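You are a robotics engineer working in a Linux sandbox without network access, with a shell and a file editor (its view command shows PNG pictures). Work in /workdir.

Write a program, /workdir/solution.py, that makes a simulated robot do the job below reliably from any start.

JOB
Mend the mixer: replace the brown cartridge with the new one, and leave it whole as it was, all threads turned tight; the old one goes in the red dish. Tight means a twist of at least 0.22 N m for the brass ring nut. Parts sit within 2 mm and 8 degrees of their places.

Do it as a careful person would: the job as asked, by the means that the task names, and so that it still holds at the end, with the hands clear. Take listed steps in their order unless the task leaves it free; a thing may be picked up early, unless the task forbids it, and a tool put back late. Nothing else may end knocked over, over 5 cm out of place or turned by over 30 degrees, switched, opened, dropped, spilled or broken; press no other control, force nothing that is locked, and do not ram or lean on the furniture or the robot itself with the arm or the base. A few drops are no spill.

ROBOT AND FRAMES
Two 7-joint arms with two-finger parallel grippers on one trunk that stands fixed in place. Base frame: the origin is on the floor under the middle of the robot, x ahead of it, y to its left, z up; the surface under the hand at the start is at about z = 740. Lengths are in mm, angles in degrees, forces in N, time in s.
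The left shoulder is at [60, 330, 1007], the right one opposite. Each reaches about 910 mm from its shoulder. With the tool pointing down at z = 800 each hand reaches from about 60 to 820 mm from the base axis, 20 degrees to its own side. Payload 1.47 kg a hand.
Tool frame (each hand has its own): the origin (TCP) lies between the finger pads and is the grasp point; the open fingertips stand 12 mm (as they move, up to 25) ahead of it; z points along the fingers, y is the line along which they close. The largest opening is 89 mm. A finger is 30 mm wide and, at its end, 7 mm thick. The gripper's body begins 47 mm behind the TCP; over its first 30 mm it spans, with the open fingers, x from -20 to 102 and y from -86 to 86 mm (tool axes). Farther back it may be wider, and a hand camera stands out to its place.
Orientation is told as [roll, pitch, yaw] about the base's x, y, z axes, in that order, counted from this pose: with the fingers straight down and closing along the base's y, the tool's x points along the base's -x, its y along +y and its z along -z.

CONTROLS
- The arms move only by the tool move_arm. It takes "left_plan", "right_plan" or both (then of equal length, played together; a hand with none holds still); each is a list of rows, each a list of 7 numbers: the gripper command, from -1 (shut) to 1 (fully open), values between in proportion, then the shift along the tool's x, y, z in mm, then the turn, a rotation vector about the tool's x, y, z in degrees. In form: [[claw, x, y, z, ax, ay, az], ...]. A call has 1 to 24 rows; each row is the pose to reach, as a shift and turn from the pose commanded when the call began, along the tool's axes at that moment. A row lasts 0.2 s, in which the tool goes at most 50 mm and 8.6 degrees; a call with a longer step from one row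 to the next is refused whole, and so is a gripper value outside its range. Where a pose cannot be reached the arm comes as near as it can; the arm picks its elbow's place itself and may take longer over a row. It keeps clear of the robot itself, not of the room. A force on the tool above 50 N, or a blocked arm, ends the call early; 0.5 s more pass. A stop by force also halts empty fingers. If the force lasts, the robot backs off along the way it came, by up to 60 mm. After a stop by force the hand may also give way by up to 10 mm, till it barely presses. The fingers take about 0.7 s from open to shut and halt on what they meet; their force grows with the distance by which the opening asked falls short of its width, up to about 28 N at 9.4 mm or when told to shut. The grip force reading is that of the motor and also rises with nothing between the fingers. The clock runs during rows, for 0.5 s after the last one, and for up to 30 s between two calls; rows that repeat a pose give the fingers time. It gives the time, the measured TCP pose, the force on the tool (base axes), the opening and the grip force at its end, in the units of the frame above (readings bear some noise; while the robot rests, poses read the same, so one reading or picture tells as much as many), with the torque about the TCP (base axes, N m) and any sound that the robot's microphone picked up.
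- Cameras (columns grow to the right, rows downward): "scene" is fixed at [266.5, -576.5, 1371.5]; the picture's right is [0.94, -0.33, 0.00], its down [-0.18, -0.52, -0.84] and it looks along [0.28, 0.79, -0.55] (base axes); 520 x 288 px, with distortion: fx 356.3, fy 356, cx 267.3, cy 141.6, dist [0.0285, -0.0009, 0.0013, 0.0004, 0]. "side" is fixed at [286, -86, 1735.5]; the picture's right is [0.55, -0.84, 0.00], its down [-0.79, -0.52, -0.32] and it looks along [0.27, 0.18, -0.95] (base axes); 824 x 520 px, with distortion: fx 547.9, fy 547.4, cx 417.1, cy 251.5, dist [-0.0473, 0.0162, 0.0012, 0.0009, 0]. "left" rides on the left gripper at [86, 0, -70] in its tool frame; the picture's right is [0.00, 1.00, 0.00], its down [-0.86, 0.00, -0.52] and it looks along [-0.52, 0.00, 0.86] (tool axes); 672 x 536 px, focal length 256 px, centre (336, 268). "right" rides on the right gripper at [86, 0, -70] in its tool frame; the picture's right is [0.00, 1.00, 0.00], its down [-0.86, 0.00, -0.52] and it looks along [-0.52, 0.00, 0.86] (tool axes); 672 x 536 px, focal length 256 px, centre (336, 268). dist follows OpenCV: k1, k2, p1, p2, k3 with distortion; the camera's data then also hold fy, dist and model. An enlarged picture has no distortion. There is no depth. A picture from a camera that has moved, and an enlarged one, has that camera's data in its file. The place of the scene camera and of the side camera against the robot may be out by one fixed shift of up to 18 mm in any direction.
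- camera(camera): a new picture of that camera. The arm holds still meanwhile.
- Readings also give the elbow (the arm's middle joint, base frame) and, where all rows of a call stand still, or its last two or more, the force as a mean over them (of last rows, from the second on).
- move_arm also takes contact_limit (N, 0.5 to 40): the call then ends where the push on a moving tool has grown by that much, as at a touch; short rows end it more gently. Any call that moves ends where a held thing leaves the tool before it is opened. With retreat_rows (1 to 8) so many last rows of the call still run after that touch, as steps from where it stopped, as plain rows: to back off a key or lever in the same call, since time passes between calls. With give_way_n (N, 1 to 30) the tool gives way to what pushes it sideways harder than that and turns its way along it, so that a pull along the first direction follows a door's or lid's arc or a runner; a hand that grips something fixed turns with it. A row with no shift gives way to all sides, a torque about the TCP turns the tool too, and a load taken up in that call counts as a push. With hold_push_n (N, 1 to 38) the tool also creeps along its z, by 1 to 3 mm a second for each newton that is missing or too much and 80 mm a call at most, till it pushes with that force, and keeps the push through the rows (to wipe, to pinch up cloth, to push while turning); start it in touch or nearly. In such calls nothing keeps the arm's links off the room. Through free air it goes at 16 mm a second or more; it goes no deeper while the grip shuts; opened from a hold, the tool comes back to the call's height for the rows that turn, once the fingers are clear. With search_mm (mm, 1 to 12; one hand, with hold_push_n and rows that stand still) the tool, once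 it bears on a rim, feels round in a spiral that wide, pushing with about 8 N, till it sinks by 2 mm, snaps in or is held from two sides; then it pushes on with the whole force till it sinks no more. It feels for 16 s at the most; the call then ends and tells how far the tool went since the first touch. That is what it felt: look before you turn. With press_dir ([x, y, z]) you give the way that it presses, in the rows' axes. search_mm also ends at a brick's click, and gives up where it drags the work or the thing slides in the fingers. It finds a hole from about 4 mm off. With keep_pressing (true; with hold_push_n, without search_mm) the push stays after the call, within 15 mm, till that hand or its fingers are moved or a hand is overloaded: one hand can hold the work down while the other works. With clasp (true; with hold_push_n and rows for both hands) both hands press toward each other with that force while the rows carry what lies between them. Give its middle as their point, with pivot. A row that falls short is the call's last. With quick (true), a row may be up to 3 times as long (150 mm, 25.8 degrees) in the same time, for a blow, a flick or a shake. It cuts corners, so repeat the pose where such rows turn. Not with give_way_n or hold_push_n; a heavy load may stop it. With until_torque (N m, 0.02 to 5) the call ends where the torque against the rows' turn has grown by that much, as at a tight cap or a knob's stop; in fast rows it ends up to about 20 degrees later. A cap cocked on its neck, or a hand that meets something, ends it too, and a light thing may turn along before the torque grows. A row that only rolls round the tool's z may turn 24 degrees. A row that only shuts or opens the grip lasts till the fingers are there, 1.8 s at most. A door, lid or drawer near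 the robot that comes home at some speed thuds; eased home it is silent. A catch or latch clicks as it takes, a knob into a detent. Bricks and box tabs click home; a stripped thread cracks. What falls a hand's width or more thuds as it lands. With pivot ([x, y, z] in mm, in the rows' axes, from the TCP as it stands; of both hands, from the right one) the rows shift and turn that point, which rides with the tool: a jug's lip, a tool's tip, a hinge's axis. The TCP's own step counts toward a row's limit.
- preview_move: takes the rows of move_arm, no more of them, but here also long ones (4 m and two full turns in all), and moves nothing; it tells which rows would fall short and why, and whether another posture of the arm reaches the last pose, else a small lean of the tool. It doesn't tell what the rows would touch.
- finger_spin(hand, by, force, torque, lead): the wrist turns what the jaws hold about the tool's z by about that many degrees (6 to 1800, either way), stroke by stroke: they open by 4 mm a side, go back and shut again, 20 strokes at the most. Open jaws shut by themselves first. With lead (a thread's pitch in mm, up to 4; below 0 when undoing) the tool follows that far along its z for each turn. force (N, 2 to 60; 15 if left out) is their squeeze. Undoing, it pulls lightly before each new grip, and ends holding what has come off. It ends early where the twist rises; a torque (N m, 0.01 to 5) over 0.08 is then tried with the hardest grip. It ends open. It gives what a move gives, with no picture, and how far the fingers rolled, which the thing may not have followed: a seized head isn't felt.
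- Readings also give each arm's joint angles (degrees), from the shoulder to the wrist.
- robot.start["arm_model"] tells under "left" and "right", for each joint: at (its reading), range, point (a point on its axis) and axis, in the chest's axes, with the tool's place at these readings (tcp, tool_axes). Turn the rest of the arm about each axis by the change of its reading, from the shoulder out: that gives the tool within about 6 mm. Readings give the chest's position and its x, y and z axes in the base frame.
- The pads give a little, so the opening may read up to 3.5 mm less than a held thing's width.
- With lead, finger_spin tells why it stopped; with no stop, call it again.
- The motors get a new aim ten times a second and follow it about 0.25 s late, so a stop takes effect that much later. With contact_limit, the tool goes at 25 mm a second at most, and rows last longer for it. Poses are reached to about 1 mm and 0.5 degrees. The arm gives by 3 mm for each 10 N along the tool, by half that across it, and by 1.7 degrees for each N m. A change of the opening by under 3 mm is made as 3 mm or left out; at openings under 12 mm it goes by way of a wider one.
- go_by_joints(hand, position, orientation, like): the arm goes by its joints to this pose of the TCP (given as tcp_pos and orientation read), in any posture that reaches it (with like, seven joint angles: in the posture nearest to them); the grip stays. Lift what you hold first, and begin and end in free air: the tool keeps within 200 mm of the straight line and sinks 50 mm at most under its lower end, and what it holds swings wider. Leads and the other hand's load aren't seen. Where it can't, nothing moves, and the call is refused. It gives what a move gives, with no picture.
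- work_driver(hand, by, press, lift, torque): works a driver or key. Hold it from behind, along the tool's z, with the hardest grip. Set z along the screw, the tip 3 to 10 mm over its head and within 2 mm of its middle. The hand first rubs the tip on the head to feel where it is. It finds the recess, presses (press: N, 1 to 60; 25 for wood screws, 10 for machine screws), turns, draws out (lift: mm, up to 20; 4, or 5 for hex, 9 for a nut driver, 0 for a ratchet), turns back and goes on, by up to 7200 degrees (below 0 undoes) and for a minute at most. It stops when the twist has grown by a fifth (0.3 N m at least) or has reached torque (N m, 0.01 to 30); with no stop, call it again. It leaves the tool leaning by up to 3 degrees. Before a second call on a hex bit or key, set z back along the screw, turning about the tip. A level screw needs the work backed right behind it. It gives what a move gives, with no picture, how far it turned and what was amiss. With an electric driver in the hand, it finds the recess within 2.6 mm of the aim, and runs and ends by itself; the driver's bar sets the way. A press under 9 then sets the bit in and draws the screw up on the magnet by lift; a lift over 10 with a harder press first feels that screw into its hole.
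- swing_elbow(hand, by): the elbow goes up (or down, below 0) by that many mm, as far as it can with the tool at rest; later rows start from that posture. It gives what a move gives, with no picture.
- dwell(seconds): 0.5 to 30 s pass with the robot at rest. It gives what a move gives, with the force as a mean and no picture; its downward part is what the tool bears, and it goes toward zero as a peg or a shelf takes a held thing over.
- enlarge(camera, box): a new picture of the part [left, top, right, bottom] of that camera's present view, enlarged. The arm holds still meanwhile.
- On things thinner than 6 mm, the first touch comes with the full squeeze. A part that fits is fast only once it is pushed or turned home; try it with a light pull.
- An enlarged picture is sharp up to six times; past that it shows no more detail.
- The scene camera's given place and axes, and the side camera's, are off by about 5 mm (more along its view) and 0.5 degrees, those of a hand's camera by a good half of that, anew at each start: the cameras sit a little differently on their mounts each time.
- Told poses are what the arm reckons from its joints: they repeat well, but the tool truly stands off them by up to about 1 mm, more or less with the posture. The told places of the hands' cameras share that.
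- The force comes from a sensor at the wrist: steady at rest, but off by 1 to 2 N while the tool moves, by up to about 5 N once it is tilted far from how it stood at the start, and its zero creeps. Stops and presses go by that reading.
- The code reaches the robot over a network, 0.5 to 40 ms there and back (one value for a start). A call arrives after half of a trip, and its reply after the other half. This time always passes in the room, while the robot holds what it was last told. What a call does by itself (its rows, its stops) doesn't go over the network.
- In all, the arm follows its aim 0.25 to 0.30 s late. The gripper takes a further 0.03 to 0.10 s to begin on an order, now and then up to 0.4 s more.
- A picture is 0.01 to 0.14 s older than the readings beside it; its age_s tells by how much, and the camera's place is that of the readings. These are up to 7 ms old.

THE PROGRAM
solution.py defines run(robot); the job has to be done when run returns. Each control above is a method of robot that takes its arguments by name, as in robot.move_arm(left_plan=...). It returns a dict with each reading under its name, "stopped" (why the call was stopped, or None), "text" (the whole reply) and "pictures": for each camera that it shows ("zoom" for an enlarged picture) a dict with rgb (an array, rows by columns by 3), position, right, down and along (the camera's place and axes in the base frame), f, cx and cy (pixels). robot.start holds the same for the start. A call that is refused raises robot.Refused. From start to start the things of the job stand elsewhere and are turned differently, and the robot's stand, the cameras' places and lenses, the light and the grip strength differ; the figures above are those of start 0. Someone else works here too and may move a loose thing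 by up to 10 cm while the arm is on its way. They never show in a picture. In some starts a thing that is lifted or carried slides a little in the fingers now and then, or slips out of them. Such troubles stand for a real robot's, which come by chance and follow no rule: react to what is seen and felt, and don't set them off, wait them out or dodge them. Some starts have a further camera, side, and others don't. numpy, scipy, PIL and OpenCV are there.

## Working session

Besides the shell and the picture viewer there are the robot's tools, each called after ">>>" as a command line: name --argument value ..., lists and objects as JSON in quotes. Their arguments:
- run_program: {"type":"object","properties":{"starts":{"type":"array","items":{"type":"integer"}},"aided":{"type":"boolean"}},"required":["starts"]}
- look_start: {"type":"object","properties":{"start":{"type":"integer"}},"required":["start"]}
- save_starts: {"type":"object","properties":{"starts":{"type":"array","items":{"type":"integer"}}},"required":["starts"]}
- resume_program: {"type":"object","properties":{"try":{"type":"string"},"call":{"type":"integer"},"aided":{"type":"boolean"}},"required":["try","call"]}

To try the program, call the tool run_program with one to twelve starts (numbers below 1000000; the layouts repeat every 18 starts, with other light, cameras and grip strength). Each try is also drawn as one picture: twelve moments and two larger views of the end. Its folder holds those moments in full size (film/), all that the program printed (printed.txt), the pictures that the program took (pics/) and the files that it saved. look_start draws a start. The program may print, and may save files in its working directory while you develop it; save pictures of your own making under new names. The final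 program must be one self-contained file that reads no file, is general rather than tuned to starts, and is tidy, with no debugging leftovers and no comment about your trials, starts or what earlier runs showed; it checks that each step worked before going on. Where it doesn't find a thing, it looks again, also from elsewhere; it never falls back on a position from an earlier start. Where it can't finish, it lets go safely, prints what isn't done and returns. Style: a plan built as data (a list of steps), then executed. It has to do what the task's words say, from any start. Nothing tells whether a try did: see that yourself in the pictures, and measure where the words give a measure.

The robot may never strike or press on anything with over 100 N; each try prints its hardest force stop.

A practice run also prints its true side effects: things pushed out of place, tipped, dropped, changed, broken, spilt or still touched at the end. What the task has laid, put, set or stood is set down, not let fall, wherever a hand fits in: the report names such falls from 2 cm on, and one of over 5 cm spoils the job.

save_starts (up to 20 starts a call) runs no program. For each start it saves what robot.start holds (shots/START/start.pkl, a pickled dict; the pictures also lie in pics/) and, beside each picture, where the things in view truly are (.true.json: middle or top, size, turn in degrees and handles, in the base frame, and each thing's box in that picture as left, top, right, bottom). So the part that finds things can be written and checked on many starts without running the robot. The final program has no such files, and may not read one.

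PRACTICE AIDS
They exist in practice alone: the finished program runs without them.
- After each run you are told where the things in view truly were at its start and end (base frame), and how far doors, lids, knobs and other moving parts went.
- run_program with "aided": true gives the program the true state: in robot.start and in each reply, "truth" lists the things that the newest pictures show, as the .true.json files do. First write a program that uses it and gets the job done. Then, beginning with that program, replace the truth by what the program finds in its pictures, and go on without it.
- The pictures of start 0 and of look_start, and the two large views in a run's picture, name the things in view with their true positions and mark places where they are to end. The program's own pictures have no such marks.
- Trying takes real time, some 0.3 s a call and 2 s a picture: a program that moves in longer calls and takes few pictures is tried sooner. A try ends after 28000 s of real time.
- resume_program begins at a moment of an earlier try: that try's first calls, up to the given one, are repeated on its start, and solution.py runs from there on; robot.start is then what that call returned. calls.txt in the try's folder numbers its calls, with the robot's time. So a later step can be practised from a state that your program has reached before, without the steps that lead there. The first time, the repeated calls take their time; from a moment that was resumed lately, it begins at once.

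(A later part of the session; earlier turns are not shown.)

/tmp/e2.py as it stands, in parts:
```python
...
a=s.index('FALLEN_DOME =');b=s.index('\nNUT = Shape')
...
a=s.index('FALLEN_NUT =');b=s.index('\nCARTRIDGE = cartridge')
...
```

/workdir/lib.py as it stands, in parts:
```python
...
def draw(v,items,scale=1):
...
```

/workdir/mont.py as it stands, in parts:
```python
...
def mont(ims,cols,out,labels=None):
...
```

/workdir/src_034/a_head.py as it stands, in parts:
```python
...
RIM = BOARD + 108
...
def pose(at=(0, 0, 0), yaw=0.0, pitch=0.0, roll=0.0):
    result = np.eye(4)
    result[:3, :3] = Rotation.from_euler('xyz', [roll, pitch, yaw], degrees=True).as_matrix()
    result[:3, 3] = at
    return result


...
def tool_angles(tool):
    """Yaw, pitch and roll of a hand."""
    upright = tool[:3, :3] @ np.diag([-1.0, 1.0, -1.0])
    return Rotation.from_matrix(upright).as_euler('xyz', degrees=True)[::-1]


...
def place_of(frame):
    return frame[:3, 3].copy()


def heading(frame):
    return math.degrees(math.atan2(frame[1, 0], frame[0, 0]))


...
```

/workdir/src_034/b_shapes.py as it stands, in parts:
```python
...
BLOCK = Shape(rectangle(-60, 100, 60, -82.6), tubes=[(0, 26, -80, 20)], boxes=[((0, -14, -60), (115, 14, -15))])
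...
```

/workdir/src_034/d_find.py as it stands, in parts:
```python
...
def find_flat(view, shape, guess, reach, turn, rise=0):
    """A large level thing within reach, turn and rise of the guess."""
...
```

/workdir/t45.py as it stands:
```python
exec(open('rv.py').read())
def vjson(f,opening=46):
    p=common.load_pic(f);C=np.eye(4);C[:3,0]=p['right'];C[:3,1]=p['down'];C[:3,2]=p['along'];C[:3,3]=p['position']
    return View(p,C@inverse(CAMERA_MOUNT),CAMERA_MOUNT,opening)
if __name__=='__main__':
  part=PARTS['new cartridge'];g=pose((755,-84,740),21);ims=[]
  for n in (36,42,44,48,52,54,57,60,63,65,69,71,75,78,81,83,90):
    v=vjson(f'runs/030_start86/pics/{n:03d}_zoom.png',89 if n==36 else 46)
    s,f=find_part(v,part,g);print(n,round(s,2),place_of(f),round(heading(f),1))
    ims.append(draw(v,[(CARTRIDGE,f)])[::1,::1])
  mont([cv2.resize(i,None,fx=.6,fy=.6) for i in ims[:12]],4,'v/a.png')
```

>>> run_program --starts '[108,109,110,111,112,113,114,115,116,117,118,119]'

```text
start 108: the program ran to its end; ended at 542 s after 318 calls; force stops 0; side effects: none; picture: runs/034_start108/film.png
truly, at the start (base frame, mm): new cartridge middle [554.0, -15.0, 787.0], turned -21.0 degrees; chrome dome cover middle [577.0, 90.0, 867.0], turned -90.0 degrees; chrome mixer lever middle [546.0, 90.0, 891.0], turned -90.0 degrees; red dish top [525.0, -122.0, 753.0], turned -90.0 degrees; mixer tap body middle [553.0, 90.0, 803.0], turned -90.0 degrees; blue work board middle [555.0, 90.0, 744.0], turned -90.0 degrees; red dish middle [525.0, -122.0, 760.0], turned -90.0 degrees
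truly, at the end (base frame, mm): new cartridge middle [576.0, 90.0, 857.0], turned -90.0 degrees; chrome dome cover middle [577.0, 90.0, 867.0], turned -90.0 degrees; chrome mixer lever middle [546.0, 89.0, 891.0], turned -90.0 degrees; brown cartridge middle [525.0, -121.0, 791.0], turned -88.0 degrees; red dish top [525.0, -122.0, 753.0], turned -90.0 degrees; yellow duster middle [570.0, -657.0, 979.0], its own corners [[563.0, -557.0, 892.0], [556.0, -751.0, 898.0], [587.0, -746.0, 898.0], [572.0, -557.0, 905.0]], 8% lying open; red dish middle [525.0, -122.0, 760.0], turned -90.0 degrees
The mixer is mended and the old cartridge is in the dish.

start 109: the program ran to its end; ended at 679 s after 381 calls; force stops 0; side effects: none; picture: runs/034_start109/film.png
truly, at the start (base frame, mm): new cartridge middle [746.0, -116.0, 787.0], turned 120.0 degrees; chrome dome cover middle [677.0, 40.0, 867.0], turned -90.0 degrees; chrome mixer lever middle [646.0, 40.0, 891.0], turned -90.0 degrees; red dish top [625.0, -172.0, 753.0], turned -90.0 degrees; red dish middle [625.0, -172.0, 760.0], turned -90.0 degrees; mixer tap body middle [653.0, 40.0, 803.0], turned -90.0 degrees; blue work board middle [655.0, 40.0, 744.0], turned -90.0 degrees
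truly, at the end (base frame, mm): new cartridge middle [677.0, 40.0, 857.0], turned -91.0 degrees; chrome dome cover middle [678.0, 40.0, 867.0], turned -91.0 degrees; chrome mixer lever middle [647.0, 40.0, 891.0], turned -91.0 degrees; brown cartridge middle [625.0, -173.0, 791.0], turned -91.0 degrees; red dish top [625.0, -172.0, 753.0], turned -90.0 degrees
The mixer is mended and the old cartridge is in the dish.

start 110: the program ran to its end; ended at 558 s after 323 calls; force stops 0; side effects: none; picture: runs/034_start110/film.png
truly, at the start (base frame, mm): new cartridge middle [639.0, -74.0, 787.0], turned 47.0 degrees; chrome dome cover middle [577.0, 90.0, 867.0], turned -90.0 degrees; chrome mixer lever middle [546.0, 90.0, 891.0], turned -90.0 degrees; red dish top [525.0, -122.0, 753.0], turned -90.0 degrees; red dish middle [525.0, -122.0, 760.0], turned -90.0 degrees; mixer tap body middle [553.0, 90.0, 803.0], turned -90.0 degrees
truly, at the end (base frame, mm): new cartridge middle [576.0, 91.0, 857.0], turned -88.0 degrees; chrome dome cover middle [577.0, 90.0, 867.0], turned -90.0 degrees; chrome mixer lever middle [546.0, 89.0, 891.0], turned -87.0 degrees; brown cartridge middle [525.0, -121.0, 791.0], turned -89.0 degrees; red dish top [525.0, -122.0, 753.0], turned -90.0 degrees; yellow duster middle [570.0, -657.0, 979.0], its own corners [[563.0, -557.0, 892.0], [556.0, -751.0, 898.0], [587.0, -746.0, 898.0], [572.0, -557.0, 905.0]], 8% lying open; red dish middle [525.0, -122.0, 760.0], turned -90.0 degrees
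The mixer is mended and the old cartridge is in the dish.

start 111: the program ran to its end; ended at 639 s after 371 calls; force stops 0; side effects: none; picture: runs/034_start111/film.png
truly, at the start (base frame, mm): new cartridge middle [649.0, -108.0, 787.0], turned -125.0 degrees; chrome dome cover middle [577.0, -10.0, 867.0], turned -90.0 degrees; chrome mixer lever middle [546.0, -10.0, 891.0], turned -90.0 degrees; red dish top [632.0, -226.0, 753.0], turned 13.0 degrees; red dish middle [632.0, -226.0, 760.0], turned 13.0 degrees; mixer tap body middle [553.0, -10.0, 803.0], turned -90.0 degrees; blue work board middle [555.0, -10.0, 744.0], turned -90.0 degrees
truly, at the end (base frame, mm): new cartridge middle [577.0, -10.0, 857.0], turned -89.0 degrees; chrome dome cover middle [578.0, -10.0, 867.0], turned -91.0 degrees; chrome mixer lever middle [546.0, -11.0, 891.0], turned -89.0 degrees; brown cartridge middle [631.0, -229.0, 791.0], turned -45.0 degrees; red dish top [632.0, -226.0, 753.0], turned 13.0 degrees
The mixer is mended and the old cartridge is in the dish.

start 112: the program ran to its end; ended at 700 s after 408 calls; force stops 0; side effects: none; picture: runs/034_start112/film.png
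truly, at the start (base frame, mm): new cartridge middle [822.0, 1.0, 757.0], turned 89.0 degrees; chrome dome cover middle [677.0, 140.0, 867.0], turned -90.0 degrees; chrome mixer lever middle [646.0, 140.0, 891.0], turned -90.0 degrees; red dish top [714.0, -78.0, 753.0], turned 81.0 degrees; mixer tap body middle [653.0, 140.0, 803.0], turned -90.0 degrees; blue work board middle [655.0, 140.0, 744.0], turned -90.0 degrees
truly, at the end (base frame, mm): new cartridge middle [677.0, 140.0, 857.0], turned -90.0 degrees; chrome dome cover middle [678.0, 140.0, 867.0], turned -90.0 degrees; chrome mixer lever middle [647.0, 140.0, 891.0], turned -90.0 degrees; brown cartridge middle [715.0, -80.0, 791.0], turned -89.0 degrees; red dish top [715.0, -78.0, 753.0], turned 81.0 degrees
The mixer is mended and the old cartridge is in the dish.

start 113: the program ran to its end; ended at 570 s after 338 calls; force stops 0; side effects: none; picture: runs/034_start113/film.png
truly, at the start (base frame, mm): new cartridge middle [568.0, -109.0, 787.0], turned 139.0 degrees; chrome dome cover middle [527.0, 40.0, 867.0], turned -90.0 degrees; chrome mixer lever middle [496.0, 40.0, 891.0], turned -90.0 degrees; red dish top [475.0, -172.0, 753.0], turned -90.0 degrees; red dish middle [475.0, -172.0, 760.0], turned -90.0 degrees; mixer tap body middle [503.0, 40.0, 803.0], turned -90.0 degrees; blue work board middle [505.0, 40.0, 744.0], turned -90.0 degrees
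truly, at the end (base frame, mm): new cartridge middle [526.0, 39.0, 857.0], turned -89.0 degrees; chrome dome cover middle [528.0, 40.0, 867.0], turned -91.0 degrees; chrome mixer lever middle [496.0, 39.0, 891.0], turned -89.0 degrees; brown cartridge middle [473.0, -170.0, 791.0], turned -90.0 degrees; red dish top [475.0, -172.0, 753.0], turned -90.0 degrees; red dish middle [475.0, -172.0, 760.0], turned -90.0 degrees; yellow duster middle [520.0, -707.0, 979.0], its own corners [[513.0, -606.0, 892.0], [507.0, -800.0, 898.0], [538.0, -796.0, 898.0], [522.0, -607.0, 905.0]], 8% lying open
The mixer is mended and the old cartridge is in the dish.

start 114: the program ran to its end; ended at 672 s after 391 calls; force stops 0; side effects: none; picture: runs/034_start114/film.png
truly, at the start (base frame, mm): new cartridge middle [721.0, -41.0, 787.0], turned 4.0 degrees; chrome dome cover middle [677.0, 140.0, 867.0], turned -90.0 degrees; chrome mixer lever middle [646.0, 140.0, 891.0], turned -90.0 degrees; red dish top [625.0, -72.0, 753.0], turned -90.0 degrees; mixer tap body middle [653.0, 140.0, 803.0], turned -90.0 degrees; blue work board middle [655.0, 140.0, 744.0], turned -90.0 degrees; red dish middle [625.0, -72.0, 760.0], turned -90.0 degrees
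truly, at the end (base frame, mm): new cartridge middle [676.0, 140.0, 857.0], turned -91.0 degrees; chrome dome cover middle [678.0, 140.0, 867.0], turned -91.0 degrees; chrome mixer lever middle [646.0, 140.0, 891.0], turned -91.0 degrees; brown cartridge middle [624.0, -71.0, 791.0], turned -89.0 degrees; red dish top [625.0, -72.0, 753.0], turned -90.0 degrees
The mixer is mended and the old cartridge is in the dish.

start 115: the program ran to its end; ended at 578 s after 333 calls; force stops 0; side effects: none; picture: runs/034_start115/film.png
truly, at the start (base frame, mm): new cartridge middle [505.0, 85.0, 787.0], turned -156.0 degrees; chrome dome cover middle [527.0, 190.0, 867.0], turned -90.0 degrees; chrome mixer lever middle [496.0, 190.0, 891.0], turned -90.0 degrees; red dish top [475.0, -22.0, 753.0], turned -90.0 degrees; mixer tap body middle [503.0, 190.0, 803.0], turned -90.0 degrees; blue work board middle [505.0, 190.0, 744.0], turned -90.0 degrees; red dish middle [475.0, -22.0, 760.0], turned -90.0 degrees
truly, at the end (base frame, mm): new cartridge middle [526.0, 190.0, 857.0], turned -91.0 degrees; chrome dome cover middle [528.0, 190.0, 867.0], turned -91.0 degrees; chrome mixer lever middle [497.0, 190.0, 891.0], turned -90.0 degrees; brown cartridge middle [473.0, -24.0, 791.0], turned -89.0 degrees; red dish top [475.0, -22.0, 753.0], turned -90.0 degrees; yellow duster middle [520.0, -557.0, 979.0], its own corners [[513.0, -457.0, 892.0], [506.0, -651.0, 898.0], [537.0, -646.0, 898.0], [522.0, -457.0, 905.0]], 8% lying open; mixer tap body middle [504.0, 190.0, 803.0], turned -91.0 degrees; blue work board middle [505.0, 190.0, 744.0], turned -90.0 degrees
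The mixer is mended and the old cartridge is in the dish.

start 116: the program ran to its end; ended at 639 s after 355 calls; force stops 0; side effects: none; picture: runs/034_start116/film.png
truly, at the start (base frame, mm): new cartridge middle [681.0, -17.0, 757.0], turned 95.0 degrees; chrome dome cover middle [527.0, 190.0, 867.0], turned -90.0 degrees; chrome mixer lever middle [496.0, 190.0, 891.0], turned -90.0 degrees; red dish top [475.0, -22.0, 753.0], turned -90.0 degrees; mixer tap body middle [503.0, 190.0, 803.0], turned -90.0 degrees; blue work board middle [505.0, 190.0, 744.0], turned -90.0 degrees; red dish middle [475.0, -22.0, 760.0], turned -90.0 degrees
truly, at the end (base frame, mm): new cartridge middle [526.0, 190.0, 857.0], turned -91.0 degrees; chrome dome cover middle [527.0, 189.0, 867.0], turned -90.0 degrees; chrome mixer lever middle [496.0, 189.0, 891.0], turned -90.0 degrees; brown cartridge middle [475.0, -24.0, 791.0], turned -89.0 degrees; red dish top [475.0, -22.0, 753.0], turned -90.0 degrees; yellow duster middle [520.0, -557.0, 979.0], its own corners [[513.0, -457.0, 892.0], [506.0, -651.0, 898.0], [537.0, -646.0, 898.0], [522.0, -457.0, 905.0]], 8% lying open; mixer tap body middle [503.0, 189.0, 803.0], turned -90.0 degrees; blue work board middle [505.0, 190.0, 744.0], turned -90.0 degrees
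The mixer is mended and the old cartridge is in the dish.

start 117: the program ran to its end; ended at 614 s after 345 calls; force stops 0; side effects: none; picture: runs/034_start117/film.png
truly, at the start (base frame, mm): new cartridge middle [702.0, -61.0, 787.0], turned -143.0 degrees; chrome dome cover middle [627.0, 90.0, 867.0], turned -90.0 degrees; chrome mixer lever middle [596.0, 90.0, 891.0], turned -90.0 degrees; red dish top [575.0, -122.0, 753.0], turned -90.0 degrees; mixer tap body middle [603.0, 90.0, 803.0], turned -90.0 degrees; blue work board middle [605.0, 90.0, 744.0], turned -90.0 degrees; red dish middle [575.0, -122.0, 760.0], turned -90.0 degrees
truly, at the end (base frame, mm): new cartridge middle [627.0, 90.0, 857.0], turned -89.0 degrees; chrome dome cover middle [628.0, 90.0, 867.0], turned -91.0 degrees; chrome mixer lever middle [597.0, 89.0, 891.0], turned -89.0 degrees; brown cartridge middle [575.0, -124.0, 791.0], turned -88.0 degrees; red dish top [576.0, -122.0, 753.0], turned -90.0 degrees
The mixer is mended and the old cartridge is in the dish.

start 118: the program ran to its end; ended at 554 s after 327 calls; force stops 0; side effects: none; picture: runs/034_start118/film.png
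truly, at the start (base frame, mm): new cartridge middle [703.0, 29.0, 787.0], turned -141.0 degrees; chrome dome cover middle [627.0, 190.0, 867.0], turned -90.0 degrees; chrome mixer lever middle [596.0, 190.0, 891.0], turned -90.0 degrees; red dish top [575.0, -22.0, 753.0], turned -90.0 degrees; red dish middle [575.0, -22.0, 760.0], turned -90.0 degrees; mixer tap body middle [603.0, 190.0, 803.0], turned -90.0 degrees; blue work board middle [605.0, 190.0, 744.0], turned -90.0 degrees
truly, at the end (base frame, mm): new cartridge middle [627.0, 190.0, 857.0], turned -87.0 degrees; chrome dome cover middle [628.0, 190.0, 867.0], turned -86.0 degrees; chrome mixer lever middle [597.0, 189.0, 891.0], turned -88.0 degrees; brown cartridge middle [575.0, -22.0, 791.0], turned -89.0 degrees; red dish top [575.0, -22.0, 753.0], turned -90.0 degrees; yellow duster middle [620.0, -557.0, 979.0], its own corners [[613.0, -457.0, 892.0], [606.0, -651.0, 898.0], [637.0, -646.0, 898.0], [622.0, -457.0, 905.0]], 8% lying open; mixer tap body middle [604.0, 190.0, 803.0], turned -90.0 degrees
The mixer is mended and the old cartridge is in the dish.

start 119: the program ran to its end; ended at 622 s after 345 calls; force stops 0; side effects: none; picture: runs/034_start119/film.png
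truly, at the start (base frame, mm): new cartridge middle [688.0, -154.0, 787.0], turned -112.0 degrees; chrome dome cover middle [627.0, 40.0, 867.0], turned -90.0 degrees; chrome mixer lever middle [596.0, 40.0, 891.0], turned -90.0 degrees; red dish top [575.0, -172.0, 753.0], turned -90.0 degrees; red dish middle [575.0, -172.0, 760.0], turned -90.0 degrees; mixer tap body middle [603.0, 40.0, 803.0], turned -90.0 degrees
truly, at the end (base frame, mm): new cartridge middle [627.0, 40.0, 857.0], turned -92.0 degrees; chrome dome cover middle [628.0, 40.0, 867.0], turned -90.0 degrees; chrome mixer lever middle [597.0, 41.0, 891.0], turned -92.0 degrees; brown cartridge middle [573.0, -170.0, 791.0], turned -110.0 degrees; red dish top [575.0, -172.0, 753.0], turned -90.0 degrees; red dish middle [575.0, -172.0, 760.0], turned -90.0 degrees
The mixer is mended and the old cartridge is in the dish.
```

```bash
cd /workdir; cmp solution.py solution_034.py && echo "solution.py is the file that ran in 034"; ls runs/034_start112; head -c 1500 runs/034_start112/calls.txt; echo; tail -n 5 runs/034_start112/calls.txt | cut -c1-300; grep -n "open(\|pickle\|truth\|import " solution.py
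```

```text
solution.py is the file that ran in 034
calls.txt
film
film.png
pics
printed.txt
solution.py
1 6.8 s go_by_joints
2 9.1 s go_by_joints
3 15.3 s move_arm
4 16.8 s move_arm
5 17.5 s move_arm
6 18.3 s move_arm
7 19.2 s move_arm
8 19.2 s camera
9 27.5 s move_arm
10 28.2 s move_arm
11 33.2 s move_arm
12 33.2 s camera
13 38.2 s move_arm
14 38.2 s enlarge
15 43.6 s move_arm
16 43.6 s enlarge
17 48.6 s move_arm
18 48.6 s enlarge
19 54.0 s move_arm
20 54.0 s enlarge
21 59.9 s move_arm
22 59.9 s enlarge
23 65.1 s move_arm
24 65.1 s enlarge
25 71.7 s move_arm
26 71.7 s camera
27 73.1 s move_arm
28 73.1 s camera
29 73.8 s enlarge
30 74.3 s enlarge
31 74.7 s enlarge
32 78.2 s enlarge
33 86.2 s move_arm
34 89.0 s move_arm
35 89.7 s move_arm
36 89.7 s enlarge
37 91.0 s move_arm
38 93.5 s move_arm
39 93.5 s enlarge
40 94.7 s move_arm
41 96.0 s move_arm
42 98.4 s move_arm
43 98.4 s enlarge
44 105.4 s move_arm
45 107.8 s move_arm
46 107.8 s enlarge
47 109.2 s move_arm
48 113.2 s move_arm
49 114.3 s move_arm
50 115.5 s move_arm
51 115.5 s enlarge
52 123.5 s move_arm
53 127.6 s move_arm
54 127.6 s enlarge
55 130.8 s move_arm
56 130.8 s enlarge
57 132.7 s move_arm
58 135.0 s move_arm
59 135.1 s enlarge
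60 141.7 s move_arm
61 143.6 s move_arm
62 143.6 s enlarge
63 145.2 s move_arm
64 149.1 s move_arm
65 150.2 s move_arm
66 151.3 s move_arm
67 151.3 s enlarge
68 157.0 s move_arm
69 157.0 s camera
70 157.2 s enlarge
71 159.7 s move_arm
72 160.4 s move_arm
73 162.4 s move_arm
74 163.1 s move_arm
75 163.8 s move_arm
76 165.2 s move_arm
77 167.3 s move_arm
78 167.3 s enlarge
79 172.7 s move_ar
404 692.0 s camera
405 692.6 s enlarge
406 698.5 s move_arm
407 699.2 s move_arm
408 700.4 s move_arm
7:import contextlib
8:import copy
9:import itertools
10:import math
11:from dataclasses import dataclass, replace
13:import cv2
14:import numpy as np
15:from scipy.optimize import least_squares
16:from scipy.spatial.transform import Rotation
```

View /workdir/runs/034_start112/film.png

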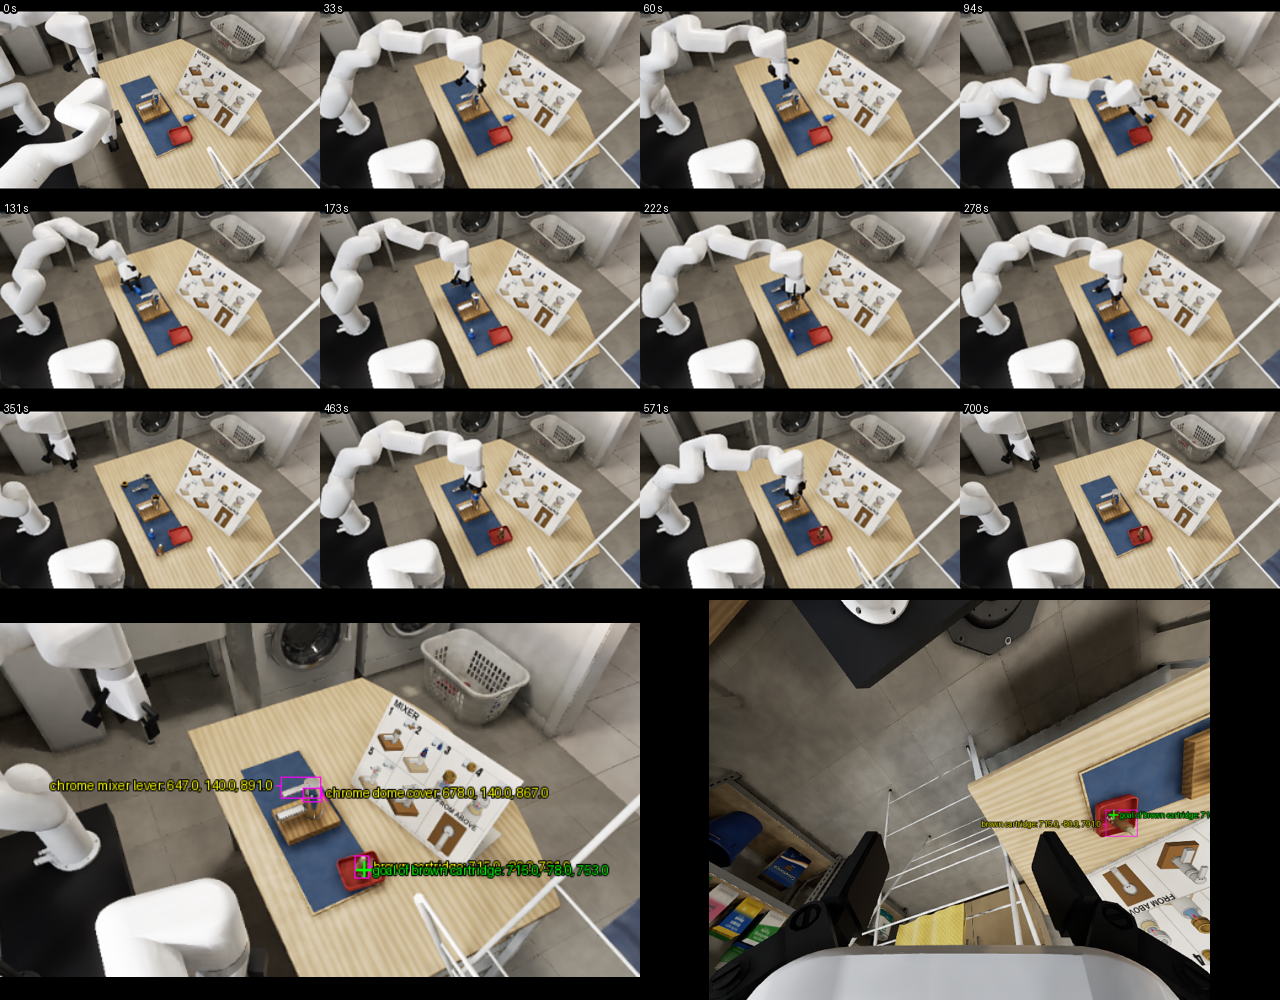

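>>> run_program --starts '[120,121,122,123,124,125,126,127,128,129,130,131]'

```text
start 120: the program ran to its end; ended at 680 s after 381 calls; force stops 0; side effects: none; picture: runs/035_start120/film.png
truly, at the start (base frame, mm): new cartridge middle [690.0, -114.0, 787.0], turned -99.0 degrees; chrome dome cover middle [627.0, -10.0, 867.0], turned -90.0 degrees; chrome mixer lever middle [596.0, -10.0, 891.0], turned -90.0 degrees; red dish top [575.0, -222.0, 753.0], turned -90.0 degrees; mixer tap body middle [603.0, -10.0, 803.0], turned -90.0 degrees; blue work board middle [605.0, -10.0, 744.0], turned -90.0 degrees; red dish middle [575.0, -222.0, 760.0], turned -90.0 degrees
truly, at the end (base frame, mm): new cartridge middle [626.0, -10.0, 857.0], turned -91.0 degrees; chrome dome cover middle [628.0, -11.0, 867.0], turned -90.0 degrees; chrome mixer lever middle [597.0, -10.0, 891.0], turned -90.0 degrees; brown cartridge middle [573.0, -224.0, 791.0], turned -101.0 degrees; red dish top [575.0, -222.0, 753.0], turned -90.0 degrees; red dish middle [575.0, -222.0, 760.0], turned -90.0 degrees
The mixer is mended and the old cartridge is in the dish.

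start 121: the program ran to its end; ended at 585 s after 333 calls; force stops 0; side effects: none; picture: runs/035_start121/film.png
truly, at the start (base frame, mm): new cartridge middle [696.0, -62.0, 787.0], turned -100.0 degrees; chrome dome cover middle [627.0, 90.0, 867.0], turned -90.0 degrees; chrome mixer lever middle [596.0, 90.0, 891.0], turned -90.0 degrees; red dish top [575.0, -122.0, 753.0], turned -90.0 degrees; mixer tap body middle [603.0, 90.0, 803.0], turned -90.0 degrees; blue work board middle [605.0, 90.0, 744.0], turned -90.0 degrees; red dish middle [575.0, -122.0, 760.0], turned -90.0 degrees
truly, at the end (base frame, mm): new cartridge middle [627.0, 90.0, 857.0], turned -90.0 degrees; chrome dome cover middle [628.0, 90.0, 867.0], turned -90.0 degrees; chrome mixer lever middle [597.0, 90.0, 891.0], turned -90.0 degrees; brown cartridge middle [576.0, -121.0, 791.0], turned -89.0 degrees; red dish top [575.0, -122.0, 753.0], turned -90.0 degrees
The mixer is mended and the old cartridge is in the dish.

start 122: the program ran to its end; ended at 601 s after 335 calls; force stops 0; side effects: none; picture: runs/035_start122/film.png
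truly, at the start (base frame, mm): new cartridge middle [755.0, -84.0, 778.0], turned 111.0 degrees; chrome dome cover middle [627.0, 90.0, 867.0], turned -90.0 degrees; chrome mixer lever middle [596.0, 90.0, 891.0], turned -90.0 degrees; red dish top [575.0, -122.0, 753.0], turned -90.0 degrees; red dish middle [575.0, -122.0, 760.0], turned -90.0 degrees; mixer tap body middle [603.0, 90.0, 803.0], turned -90.0 degrees
truly, at the end (base frame, mm): new cartridge middle [626.0, 89.0, 857.0], turned -90.0 degrees; brass ring nut middle [577.0, 219.0, 760.0], turned -69.0 degrees; chrome dome cover middle [529.0, 345.0, 759.0], turned -90.0 degrees; chrome mixer lever middle [647.0, 294.0, 762.0], turned -89.0 degrees; brown cartridge middle [574.0, -121.0, 791.0], turned -89.0 degrees; red dish top [575.0, -122.0, 753.0], turned -90.0 degrees
screw the ring nut tight: the tap has been moved
screw the ring nut tight: the ring nut has slid too far in the fingers
screw the ring nut tight: the tap has been moved
screw the ring nut tight: the tap has been moved
screw the ring nut tight: the tap has been moved
screw the ring nut tight: the tap has been moved
Not done: screw the ring nut tight; snap the dome on; snap the lever on; see that the old cartridge is in the dish.

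start 123: the program ran to its end; ended at 586 s after 345 calls; force stops 0; side effects: none; picture: runs/035_start123/film.png
truly, at the start (base frame, mm): new cartridge middle [645.0, 21.0, 787.0], turned -166.0 degrees; chrome dome cover middle [677.0, 140.0, 867.0], turned -90.0 degrees; chrome mixer lever middle [646.0, 140.0, 891.0], turned -90.0 degrees; red dish top [701.0, -72.0, 753.0], turned 103.0 degrees; mixer tap body middle [653.0, 140.0, 803.0], turned -90.0 degrees
truly, at the end (base frame, mm): new cartridge middle [677.0, 139.0, 857.0], turned -91.0 degrees; chrome dome cover middle [678.0, 140.0, 867.0], turned -90.0 degrees; chrome mixer lever middle [647.0, 140.0, 891.0], turned -91.0 degrees; brown cartridge middle [690.0, -73.0, 791.0], turned -86.0 degrees; red dish top [701.0, -72.0, 753.0], turned 103.0 degrees
The mixer is mended and the old cartridge is in the dish.

start 124: the program ran to its end; ended at 577 s after 335 calls; force stops 0; side effects: none; picture: runs/035_start124/film.png
truly, at the start (base frame, mm): new cartridge middle [570.0, 21.0, 787.0], turned 104.0 degrees; chrome dome cover middle [577.0, 140.0, 867.0], turned -90.0 degrees; chrome mixer lever middle [546.0, 140.0, 891.0], turned -90.0 degrees; red dish top [525.0, -72.0, 753.0], turned -90.0 degrees; mixer tap body middle [553.0, 140.0, 803.0], turned -90.0 degrees; red dish middle [525.0, -72.0, 760.0], turned -90.0 degrees; blue work board middle [555.0, 140.0, 744.0], turned -90.0 degrees
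truly, at the end (base frame, mm): new cartridge middle [577.0, 140.0, 857.0], turned -90.0 degrees; chrome dome cover middle [578.0, 140.0, 867.0], turned -90.0 degrees; chrome mixer lever middle [546.0, 140.0, 891.0], turned -89.0 degrees; brown cartridge middle [524.0, -71.0, 791.0], turned -89.0 degrees; red dish top [525.0, -72.0, 753.0], turned -90.0 degrees; yellow duster middle [570.0, -607.0, 979.0], its own corners [[563.0, -507.0, 892.0], [556.0, -701.0, 898.0], [587.0, -696.0, 898.0], [572.0, -507.0, 905.0]], 8% lying open; mixer tap body middle [554.0, 140.0, 803.0], turned -90.0 degrees
pull off the lever: the lever slipped out of the fingers
The mixer is mended and the old cartridge is in the dish.

start 125: the program ran to its end; ended at 722 s after 415 calls; force stops 0; side effects: none; picture: runs/035_start125/film.png
truly, at the start (base frame, mm): new cartridge middle [806.0, 39.0, 758.0], turned -109.0 degrees; chrome dome cover middle [677.0, 140.0, 867.0], turned -90.0 degrees; chrome mixer lever middle [646.0, 140.0, 891.0], turned -90.0 degrees; red dish top [625.0, -72.0, 753.0], turned -90.0 degrees; red dish middle [625.0, -72.0, 760.0], turned -90.0 degrees
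truly, at the end (base frame, mm): new cartridge middle [677.0, 140.0, 857.0], turned -92.0 degrees; chrome dome cover middle [678.0, 140.0, 867.0], turned -85.0 degrees; chrome mixer lever middle [647.0, 141.0, 891.0], turned -91.0 degrees; brown cartridge middle [625.0, -70.0, 791.0], turned -90.0 degrees; red dish top [626.0, -72.0, 753.0], turned -90.0 degrees
stand the new cartridge ready: the new cartridge slipped out of the fingers
The mixer is mended and the old cartridge is in the dish.

start 126: the program ran to its end; ended at 554 s after 322 calls; force stops 0; side effects: none; picture: runs/035_start126/film.png
truly, at the start (base frame, mm): new cartridge middle [554.0, -15.0, 787.0], turned -21.0 degrees; chrome dome cover middle [577.0, 90.0, 867.0], turned -90.0 degrees; chrome mixer lever middle [546.0, 90.0, 891.0], turned -90.0 degrees; red dish top [525.0, -122.0, 753.0], turned -90.0 degrees; mixer tap body middle [553.0, 90.0, 803.0], turned -90.0 degrees; blue work board middle [555.0, 90.0, 744.0], turned -90.0 degrees; red dish middle [525.0, -122.0, 760.0], turned -90.0 degrees
truly, at the end (base frame, mm): new cartridge middle [577.0, 90.0, 857.0], turned -92.0 degrees; chrome dome cover middle [578.0, 90.0, 867.0], turned -91.0 degrees; chrome mixer lever middle [546.0, 92.0, 891.0], turned -93.0 degrees; brown cartridge middle [526.0, -121.0, 791.0], turned -89.0 degrees; red dish top [525.0, -122.0, 753.0], turned -90.0 degrees; yellow duster middle [570.0, -657.0, 979.0], its own corners [[563.0, -557.0, 892.0], [556.0, -751.0, 898.0], [587.0, -746.0, 898.0], [572.0, -557.0, 905.0]], 8% lying open; red dish middle [525.0, -122.0, 760.0], turned -90.0 degrees
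The mixer is mended and the old cartridge is in the dish.

start 127: the program ran to its end; ended at 743 s after 368 calls; force stops 0; side effects: none; picture: runs/035_start127/film.png
truly, at the start (base frame, mm): new cartridge middle [746.0, -115.0, 787.0], turned 121.0 degrees; chrome dome cover middle [677.0, 40.0, 867.0], turned -90.0 degrees; chrome mixer lever middle [646.0, 40.0, 891.0], turned -90.0 degrees; red dish top [625.0, -172.0, 753.0], turned -90.0 degrees
truly, at the end (base frame, mm): new cartridge middle [677.0, 40.0, 857.0], turned -94.0 degrees; chrome dome cover middle [678.0, 40.0, 867.0], turned -90.0 degrees; chrome mixer lever middle [647.0, 42.0, 891.0], turned -93.0 degrees; brown cartridge middle [625.0, -176.0, 791.0], turned -92.0 degrees; red dish top [625.0, -172.0, 753.0], turned -90.0 degrees
The mixer is mended and the old cartridge is in the dish.

start 128: the program ran to its end; ended at 553 s after 320 calls; force stops 0; side effects: none; picture: runs/035_start128/film.png
truly, at the start (base frame, mm): new cartridge middle [639.0, -74.0, 787.0], turned 47.0 degrees; chrome dome cover middle [577.0, 90.0, 867.0], turned -90.0 degrees; chrome mixer lever middle [546.0, 90.0, 891.0], turned -90.0 degrees; red dish top [525.0, -122.0, 753.0], turned -90.0 degrees; red dish middle [525.0, -122.0, 760.0], turned -90.0 degrees; mixer tap body middle [553.0, 90.0, 803.0], turned -90.0 degrees; blue work board middle [555.0, 90.0, 744.0], turned -90.0 degrees
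truly, at the end (base frame, mm): new cartridge middle [576.0, 90.0, 857.0], turned -89.0 degrees; chrome dome cover middle [577.0, 90.0, 867.0], turned -90.0 degrees; chrome mixer lever middle [546.0, 89.0, 891.0], turned -88.0 degrees; brown cartridge middle [521.0, -125.0, 791.0], turned -91.0 degrees; red dish top [525.0, -122.0, 753.0], turned -90.0 degrees; yellow duster middle [570.0, -657.0, 979.0], its own corners [[563.0, -557.0, 892.0], [556.0, -751.0, 898.0], [587.0, -746.0, 898.0], [572.0, -557.0, 905.0]], 8% lying open; red dish middle [525.0, -122.0, 760.0], turned -90.0 degrees
The mixer is mended and the old cartridge is in the dish.

start 129: the program ran to its end; ended at 640 s after 365 calls; force stops 0; side effects: none; picture: runs/035_start129/film.png
truly, at the start (base frame, mm): new cartridge middle [649.0, -108.0, 787.0], turned -125.0 degrees; chrome dome cover middle [577.0, -10.0, 867.0], turned -90.0 degrees; chrome mixer lever middle [546.0, -10.0, 891.0], turned -90.0 degrees; red dish top [632.0, -226.0, 753.0], turned 13.0 degrees; mixer tap body middle [553.0, -10.0, 803.0], turned -90.0 degrees; blue work board middle [555.0, -10.0, 744.0], turned -90.0 degrees; red dish middle [632.0, -226.0, 760.0], turned 13.0 degrees
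truly, at the end (base frame, mm): new cartridge middle [577.0, -10.0, 857.0], turned -90.0 degrees; chrome dome cover middle [578.0, -10.0, 867.0], turned -91.0 degrees; chrome mixer lever middle [547.0, -10.0, 891.0], turned -90.0 degrees; brown cartridge middle [633.0, -228.0, 791.0], turned -97.0 degrees; red dish top [632.0, -226.0, 753.0], turned 13.0 degrees
The mixer is mended and the old cartridge is in the dish.

start 130: the program ran to its end; ended at 686 s after 382 calls; force stops 0; side effects: none; picture: runs/035_start130/film.png
truly, at the start (base frame, mm): new cartridge middle [822.0, 1.0, 757.0], turned 89.0 degrees; chrome dome cover middle [677.0, 140.0, 867.0], turned -90.0 degrees; chrome mixer lever middle [646.0, 140.0, 891.0], turned -90.0 degrees; red dish top [714.0, -78.0, 753.0], turned 81.0 degrees; red dish middle [714.0, -78.0, 760.0], turned 81.0 degrees
truly, at the end (base frame, mm): new cartridge middle [676.0, 139.0, 857.0], turned -92.0 degrees; chrome dome cover middle [678.0, 140.0, 867.0], turned -90.0 degrees; chrome mixer lever middle [646.0, 140.0, 891.0], turned -92.0 degrees; brown cartridge middle [714.0, -79.0, 791.0], turned -50.0 degrees; red dish top [714.0, -78.0, 753.0], turned 81.0 degrees
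The mixer is mended and the old cartridge is in the dish.

start 131: the program ran to its end; ended at 603 s after 353 calls; force stops 0; side effects: none; picture: runs/035_start131/film.png
truly, at the start (base frame, mm): new cartridge middle [568.0, -109.0, 787.0], turned 139.0 degrees; chrome dome cover middle [527.0, 40.0, 867.0], turned -90.0 degrees; chrome mixer lever middle [496.0, 40.0, 891.0], turned -90.0 degrees; red dish top [475.0, -172.0, 753.0], turned -90.0 degrees; red dish middle [475.0, -172.0, 760.0], turned -90.0 degrees; mixer tap body middle [503.0, 40.0, 803.0], turned -90.0 degrees; blue work board middle [505.0, 40.0, 744.0], turned -90.0 degrees
truly, at the end (base frame, mm): new cartridge middle [527.0, 40.0, 857.0], turned -91.0 degrees; chrome dome cover middle [528.0, 40.0, 867.0], turned -91.0 degrees; chrome mixer lever middle [497.0, 40.0, 891.0], turned -90.0 degrees; brown cartridge middle [474.0, -174.0, 791.0], turned -90.0 degrees; red dish top [475.0, -172.0, 753.0], turned -90.0 degrees; red dish middle [475.0, -172.0, 760.0], turned -90.0 degrees; yellow duster middle [520.0, -707.0, 979.0], its own corners [[513.0, -607.0, 892.0], [506.0, -801.0, 898.0], [537.0, -796.0, 898.0], [522.0, -607.0, 905.0]], 8% lying open
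set the new cartridge in: the new cartridge has slid too far in the fingers
The mixer is mended and the old cartridge is in the dish.
```

```bash
cd /workdir; cmp solution.py solution_034.py && echo same; cat rv.py; ls runs/035_start122/pics | grep png | tr '\n' ' '; echo; grep -c . runs/035_start122/calls.txt
```

```text
same
# helpers: views of a recorded run
exec(open('lib.py').read())
import re
class Run:
    def __init__(s,run):
        s.T=open(f'runs/{run}/trace.txt').read().split('\n');s.S={x['i']:x for x in common.shots(run)}
        s.mount=CAMERA_MOUNT
        for l in s.T:
            m=re.search(r'fit_mount.*-> \(P(\[.*?\])',l)
            if m: x,y,z,h,t=eval(m[1]);s.mount=pose((x,y,z),pitch=-t)@pose(yaw=h)
    def side(s,c):
        x=s.S[c];p=np.array(common.load_pic(x['file'])['position'])
        return min(('left','right'),key=lambda h:np.linalg.norm(p-x['last'][h+'_tcp_pos']))
    def view(s,c,mount=None):
        h=s.side(c);return view_of(s.S[c],mount if mount is not None else s.mount if h=='left' else CAMERA_MOUNT,h)
    def lines(s,pat):
        for l in s.T:
            m=re.search(pat,l)
            if m: yield int(l[:4]),m
def parse(p):
    x,y,z,h,t=eval(p)
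    return pose((x,y,z),h+180,180) if t>135 else pose((x,y,z),h,90) if t>45 else pose((x,y,z),h)
PARTS={p.name:p for p in Room().parts.values()}
000_left.png 000_right.png 000_scene.png 000_side.png 006_right.png 010_left.png 013_zoom.png 016_zoom.png 019_zoom.png 022_zoom.png 025_zoom.png 028_zoom.png 031_left.png 033_left.png 034_zoom.png 040_zoom.png 045_zoom.png 048_zoom.png 051_zoom.png 057_zoom.png 063_left.png 064_zoom.png 070_zoom.png 072_zoom.png 078_zoom.png 081_left.png 082_zoom.png 090_zoom.png 093_zoom.png 098_zoom.png 101_left.png 102_zoom.png 167_zoom.png 169_zoom.png 175_zoom.png 179_left.png 180_zoom.png 189_zoom.png 192_zoom.png 193_left.png 198_zoom.png 200_left.png 201_zoom.png 204_left.png 205_zoom.png 207_zoom.png 210_zoom.png 214_zoom.png 218_zoom.png 219_left.png 231_left.png 232_zoom.png 234_left.png 235_zoom.png 238_zoom.png 240_zoom.png 243_zoom.png 246_zoom.png 247_left.png 249_zoom.png 254_zoom.png 258_left.png 259_zoom.png 262_zoom.png 264_zoom.png 267_zoom.png 269_zoom.png 275_zoom.png 278_left.png 279_zoom.png 282_zoom.png 284_zoom.png 291_zoom.png 293_zoom.png 294_left.png 296_zoom.png 301_zoom.png 305_left.png 306_zoom.png 309_zoom.png 312_zoom.png 315_zoom.png 317_zoom.png 318_left.png 321_zoom.png 326_zoom.png 329_left.png 330_zoom.png 333_zoom.png 336_zoom.png 342_zoom.png 344_zoom.png 345_left.png 347_zoom.png 352_zoom.png 356_left.png 357_zoom.png 360_zoom.png 363_zoom.png 366_zoom.png 368_zoom.png 369_left.png 371_zoom.png 377_zoom.png 
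335
```

View /workdir/runs/035_start122/film.png

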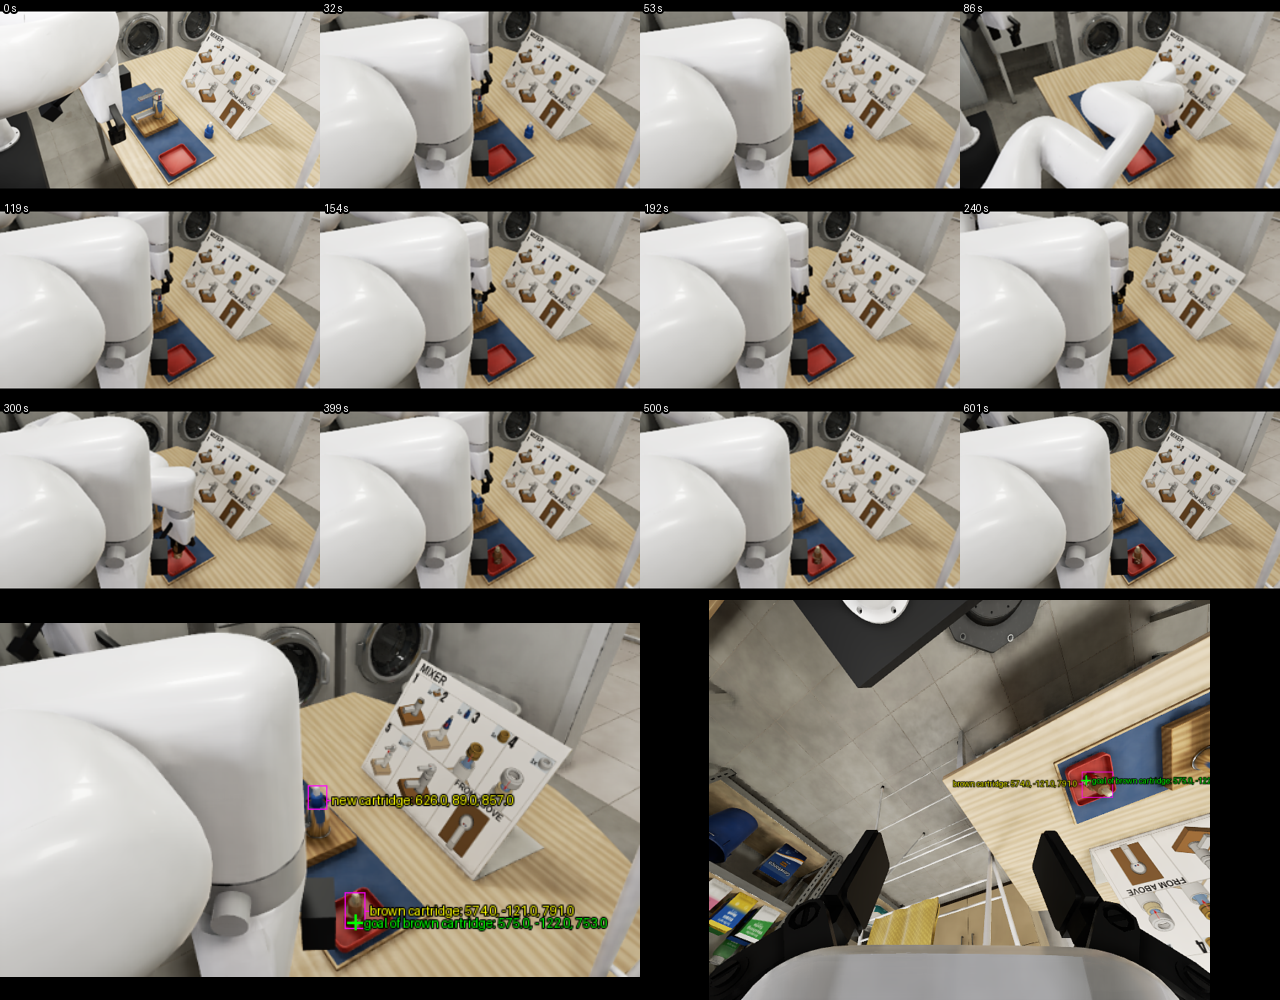

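```bash
cd /workdir; cat > t48.py <<'E'
exec(open('t45.py').read().split("if __name__")[0])
tap=pose((627,90,RIM),180);ims=[]
for n,op in ((219,24),(234,89),(247,38.6),(258,89),(294,38.6),(318,38.6),(345,38.6),(369,38.6)):
    v=vjson(f'runs/035_start122/pics/{n:03d}_left.png',op)
    s0,f0=find_flat(v,BLOCK,tap,12,6)
    s,f=find_flat(v,BLOCK,tap,100,15)
    print(n,'near %.2f'%s0,place_of(f0).round(1),round(heading(f0),1),'| wide %.2f'%s,place_of(f).round(1),round(heading(f),1),'tool',place_of(v.tool).round(1),tool_angles(v.tool).round(1))
    ims.append(draw(v,[(BLOCK,f)]))
mont([cv2.resize(i,None,fx=.75,fy=.75) for i in (ims[1],ims[2],ims[4],ims[5],ims[6],ims[7])],3,'v/a.png')
E
python t48.py
```

```text
219 near 0.73 [630.6  91.8 857. ] 180.0 | wide 0.70 [629.2  90.1 857. ] -177.4 tool [626.8  89.1 938.4] [165.1   0.3   0. ]
234 near 0.61 [626.   89.8 857. ] 179.8 | wide 0.61 [626.   89.8 857. ] 179.8 tool [625.7  89.4 940.1] [ 2.4  0.  -0.1]
247 near 0.67 [630.5  92.5 857. ] -179.9 | wide 0.68 [646.   92.3 857. ] 179.8 tool [626.7  88.6 941. ] [-179.7   -0.1   -0.1]
258 near 0.63 [622.8  89.7 857. ] 179.9 | wide 0.63 [622.8  89.7 857. ] 179.9 tool [625.2  90.2 940.2] [ 2.2  0.2 -0.3]
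294 near 0.68 [627.3  92.6 857. ] -179.9 | wide 0.68 [645.7  92.6 857. ] 180.0 tool [625.5  89.8 940.5] [179.4  -0.1   0.8]
318 near 0.67 [627.4  92.3 857. ] -179.8 | wide 0.68 [646.1  92.4 857. ] 179.7 tool [628.2  89.7 941.9] [-179.9   -0.4    0.3]
345 near 0.66 [627.4  92.6 857. ] 180.0 | wide 0.66 [645.9  92.6 857. ] 179.9 tool [627.2  88.5 941.2] [177.6  -0.2   0.1]
369 near 0.68 [630.4  92.6 857. ] 180.0 | wide 0.68 [646.1  92.6 857. ] 179.8 tool [626.5  89.3 941.3] [178.5   0.4   0.3]
```

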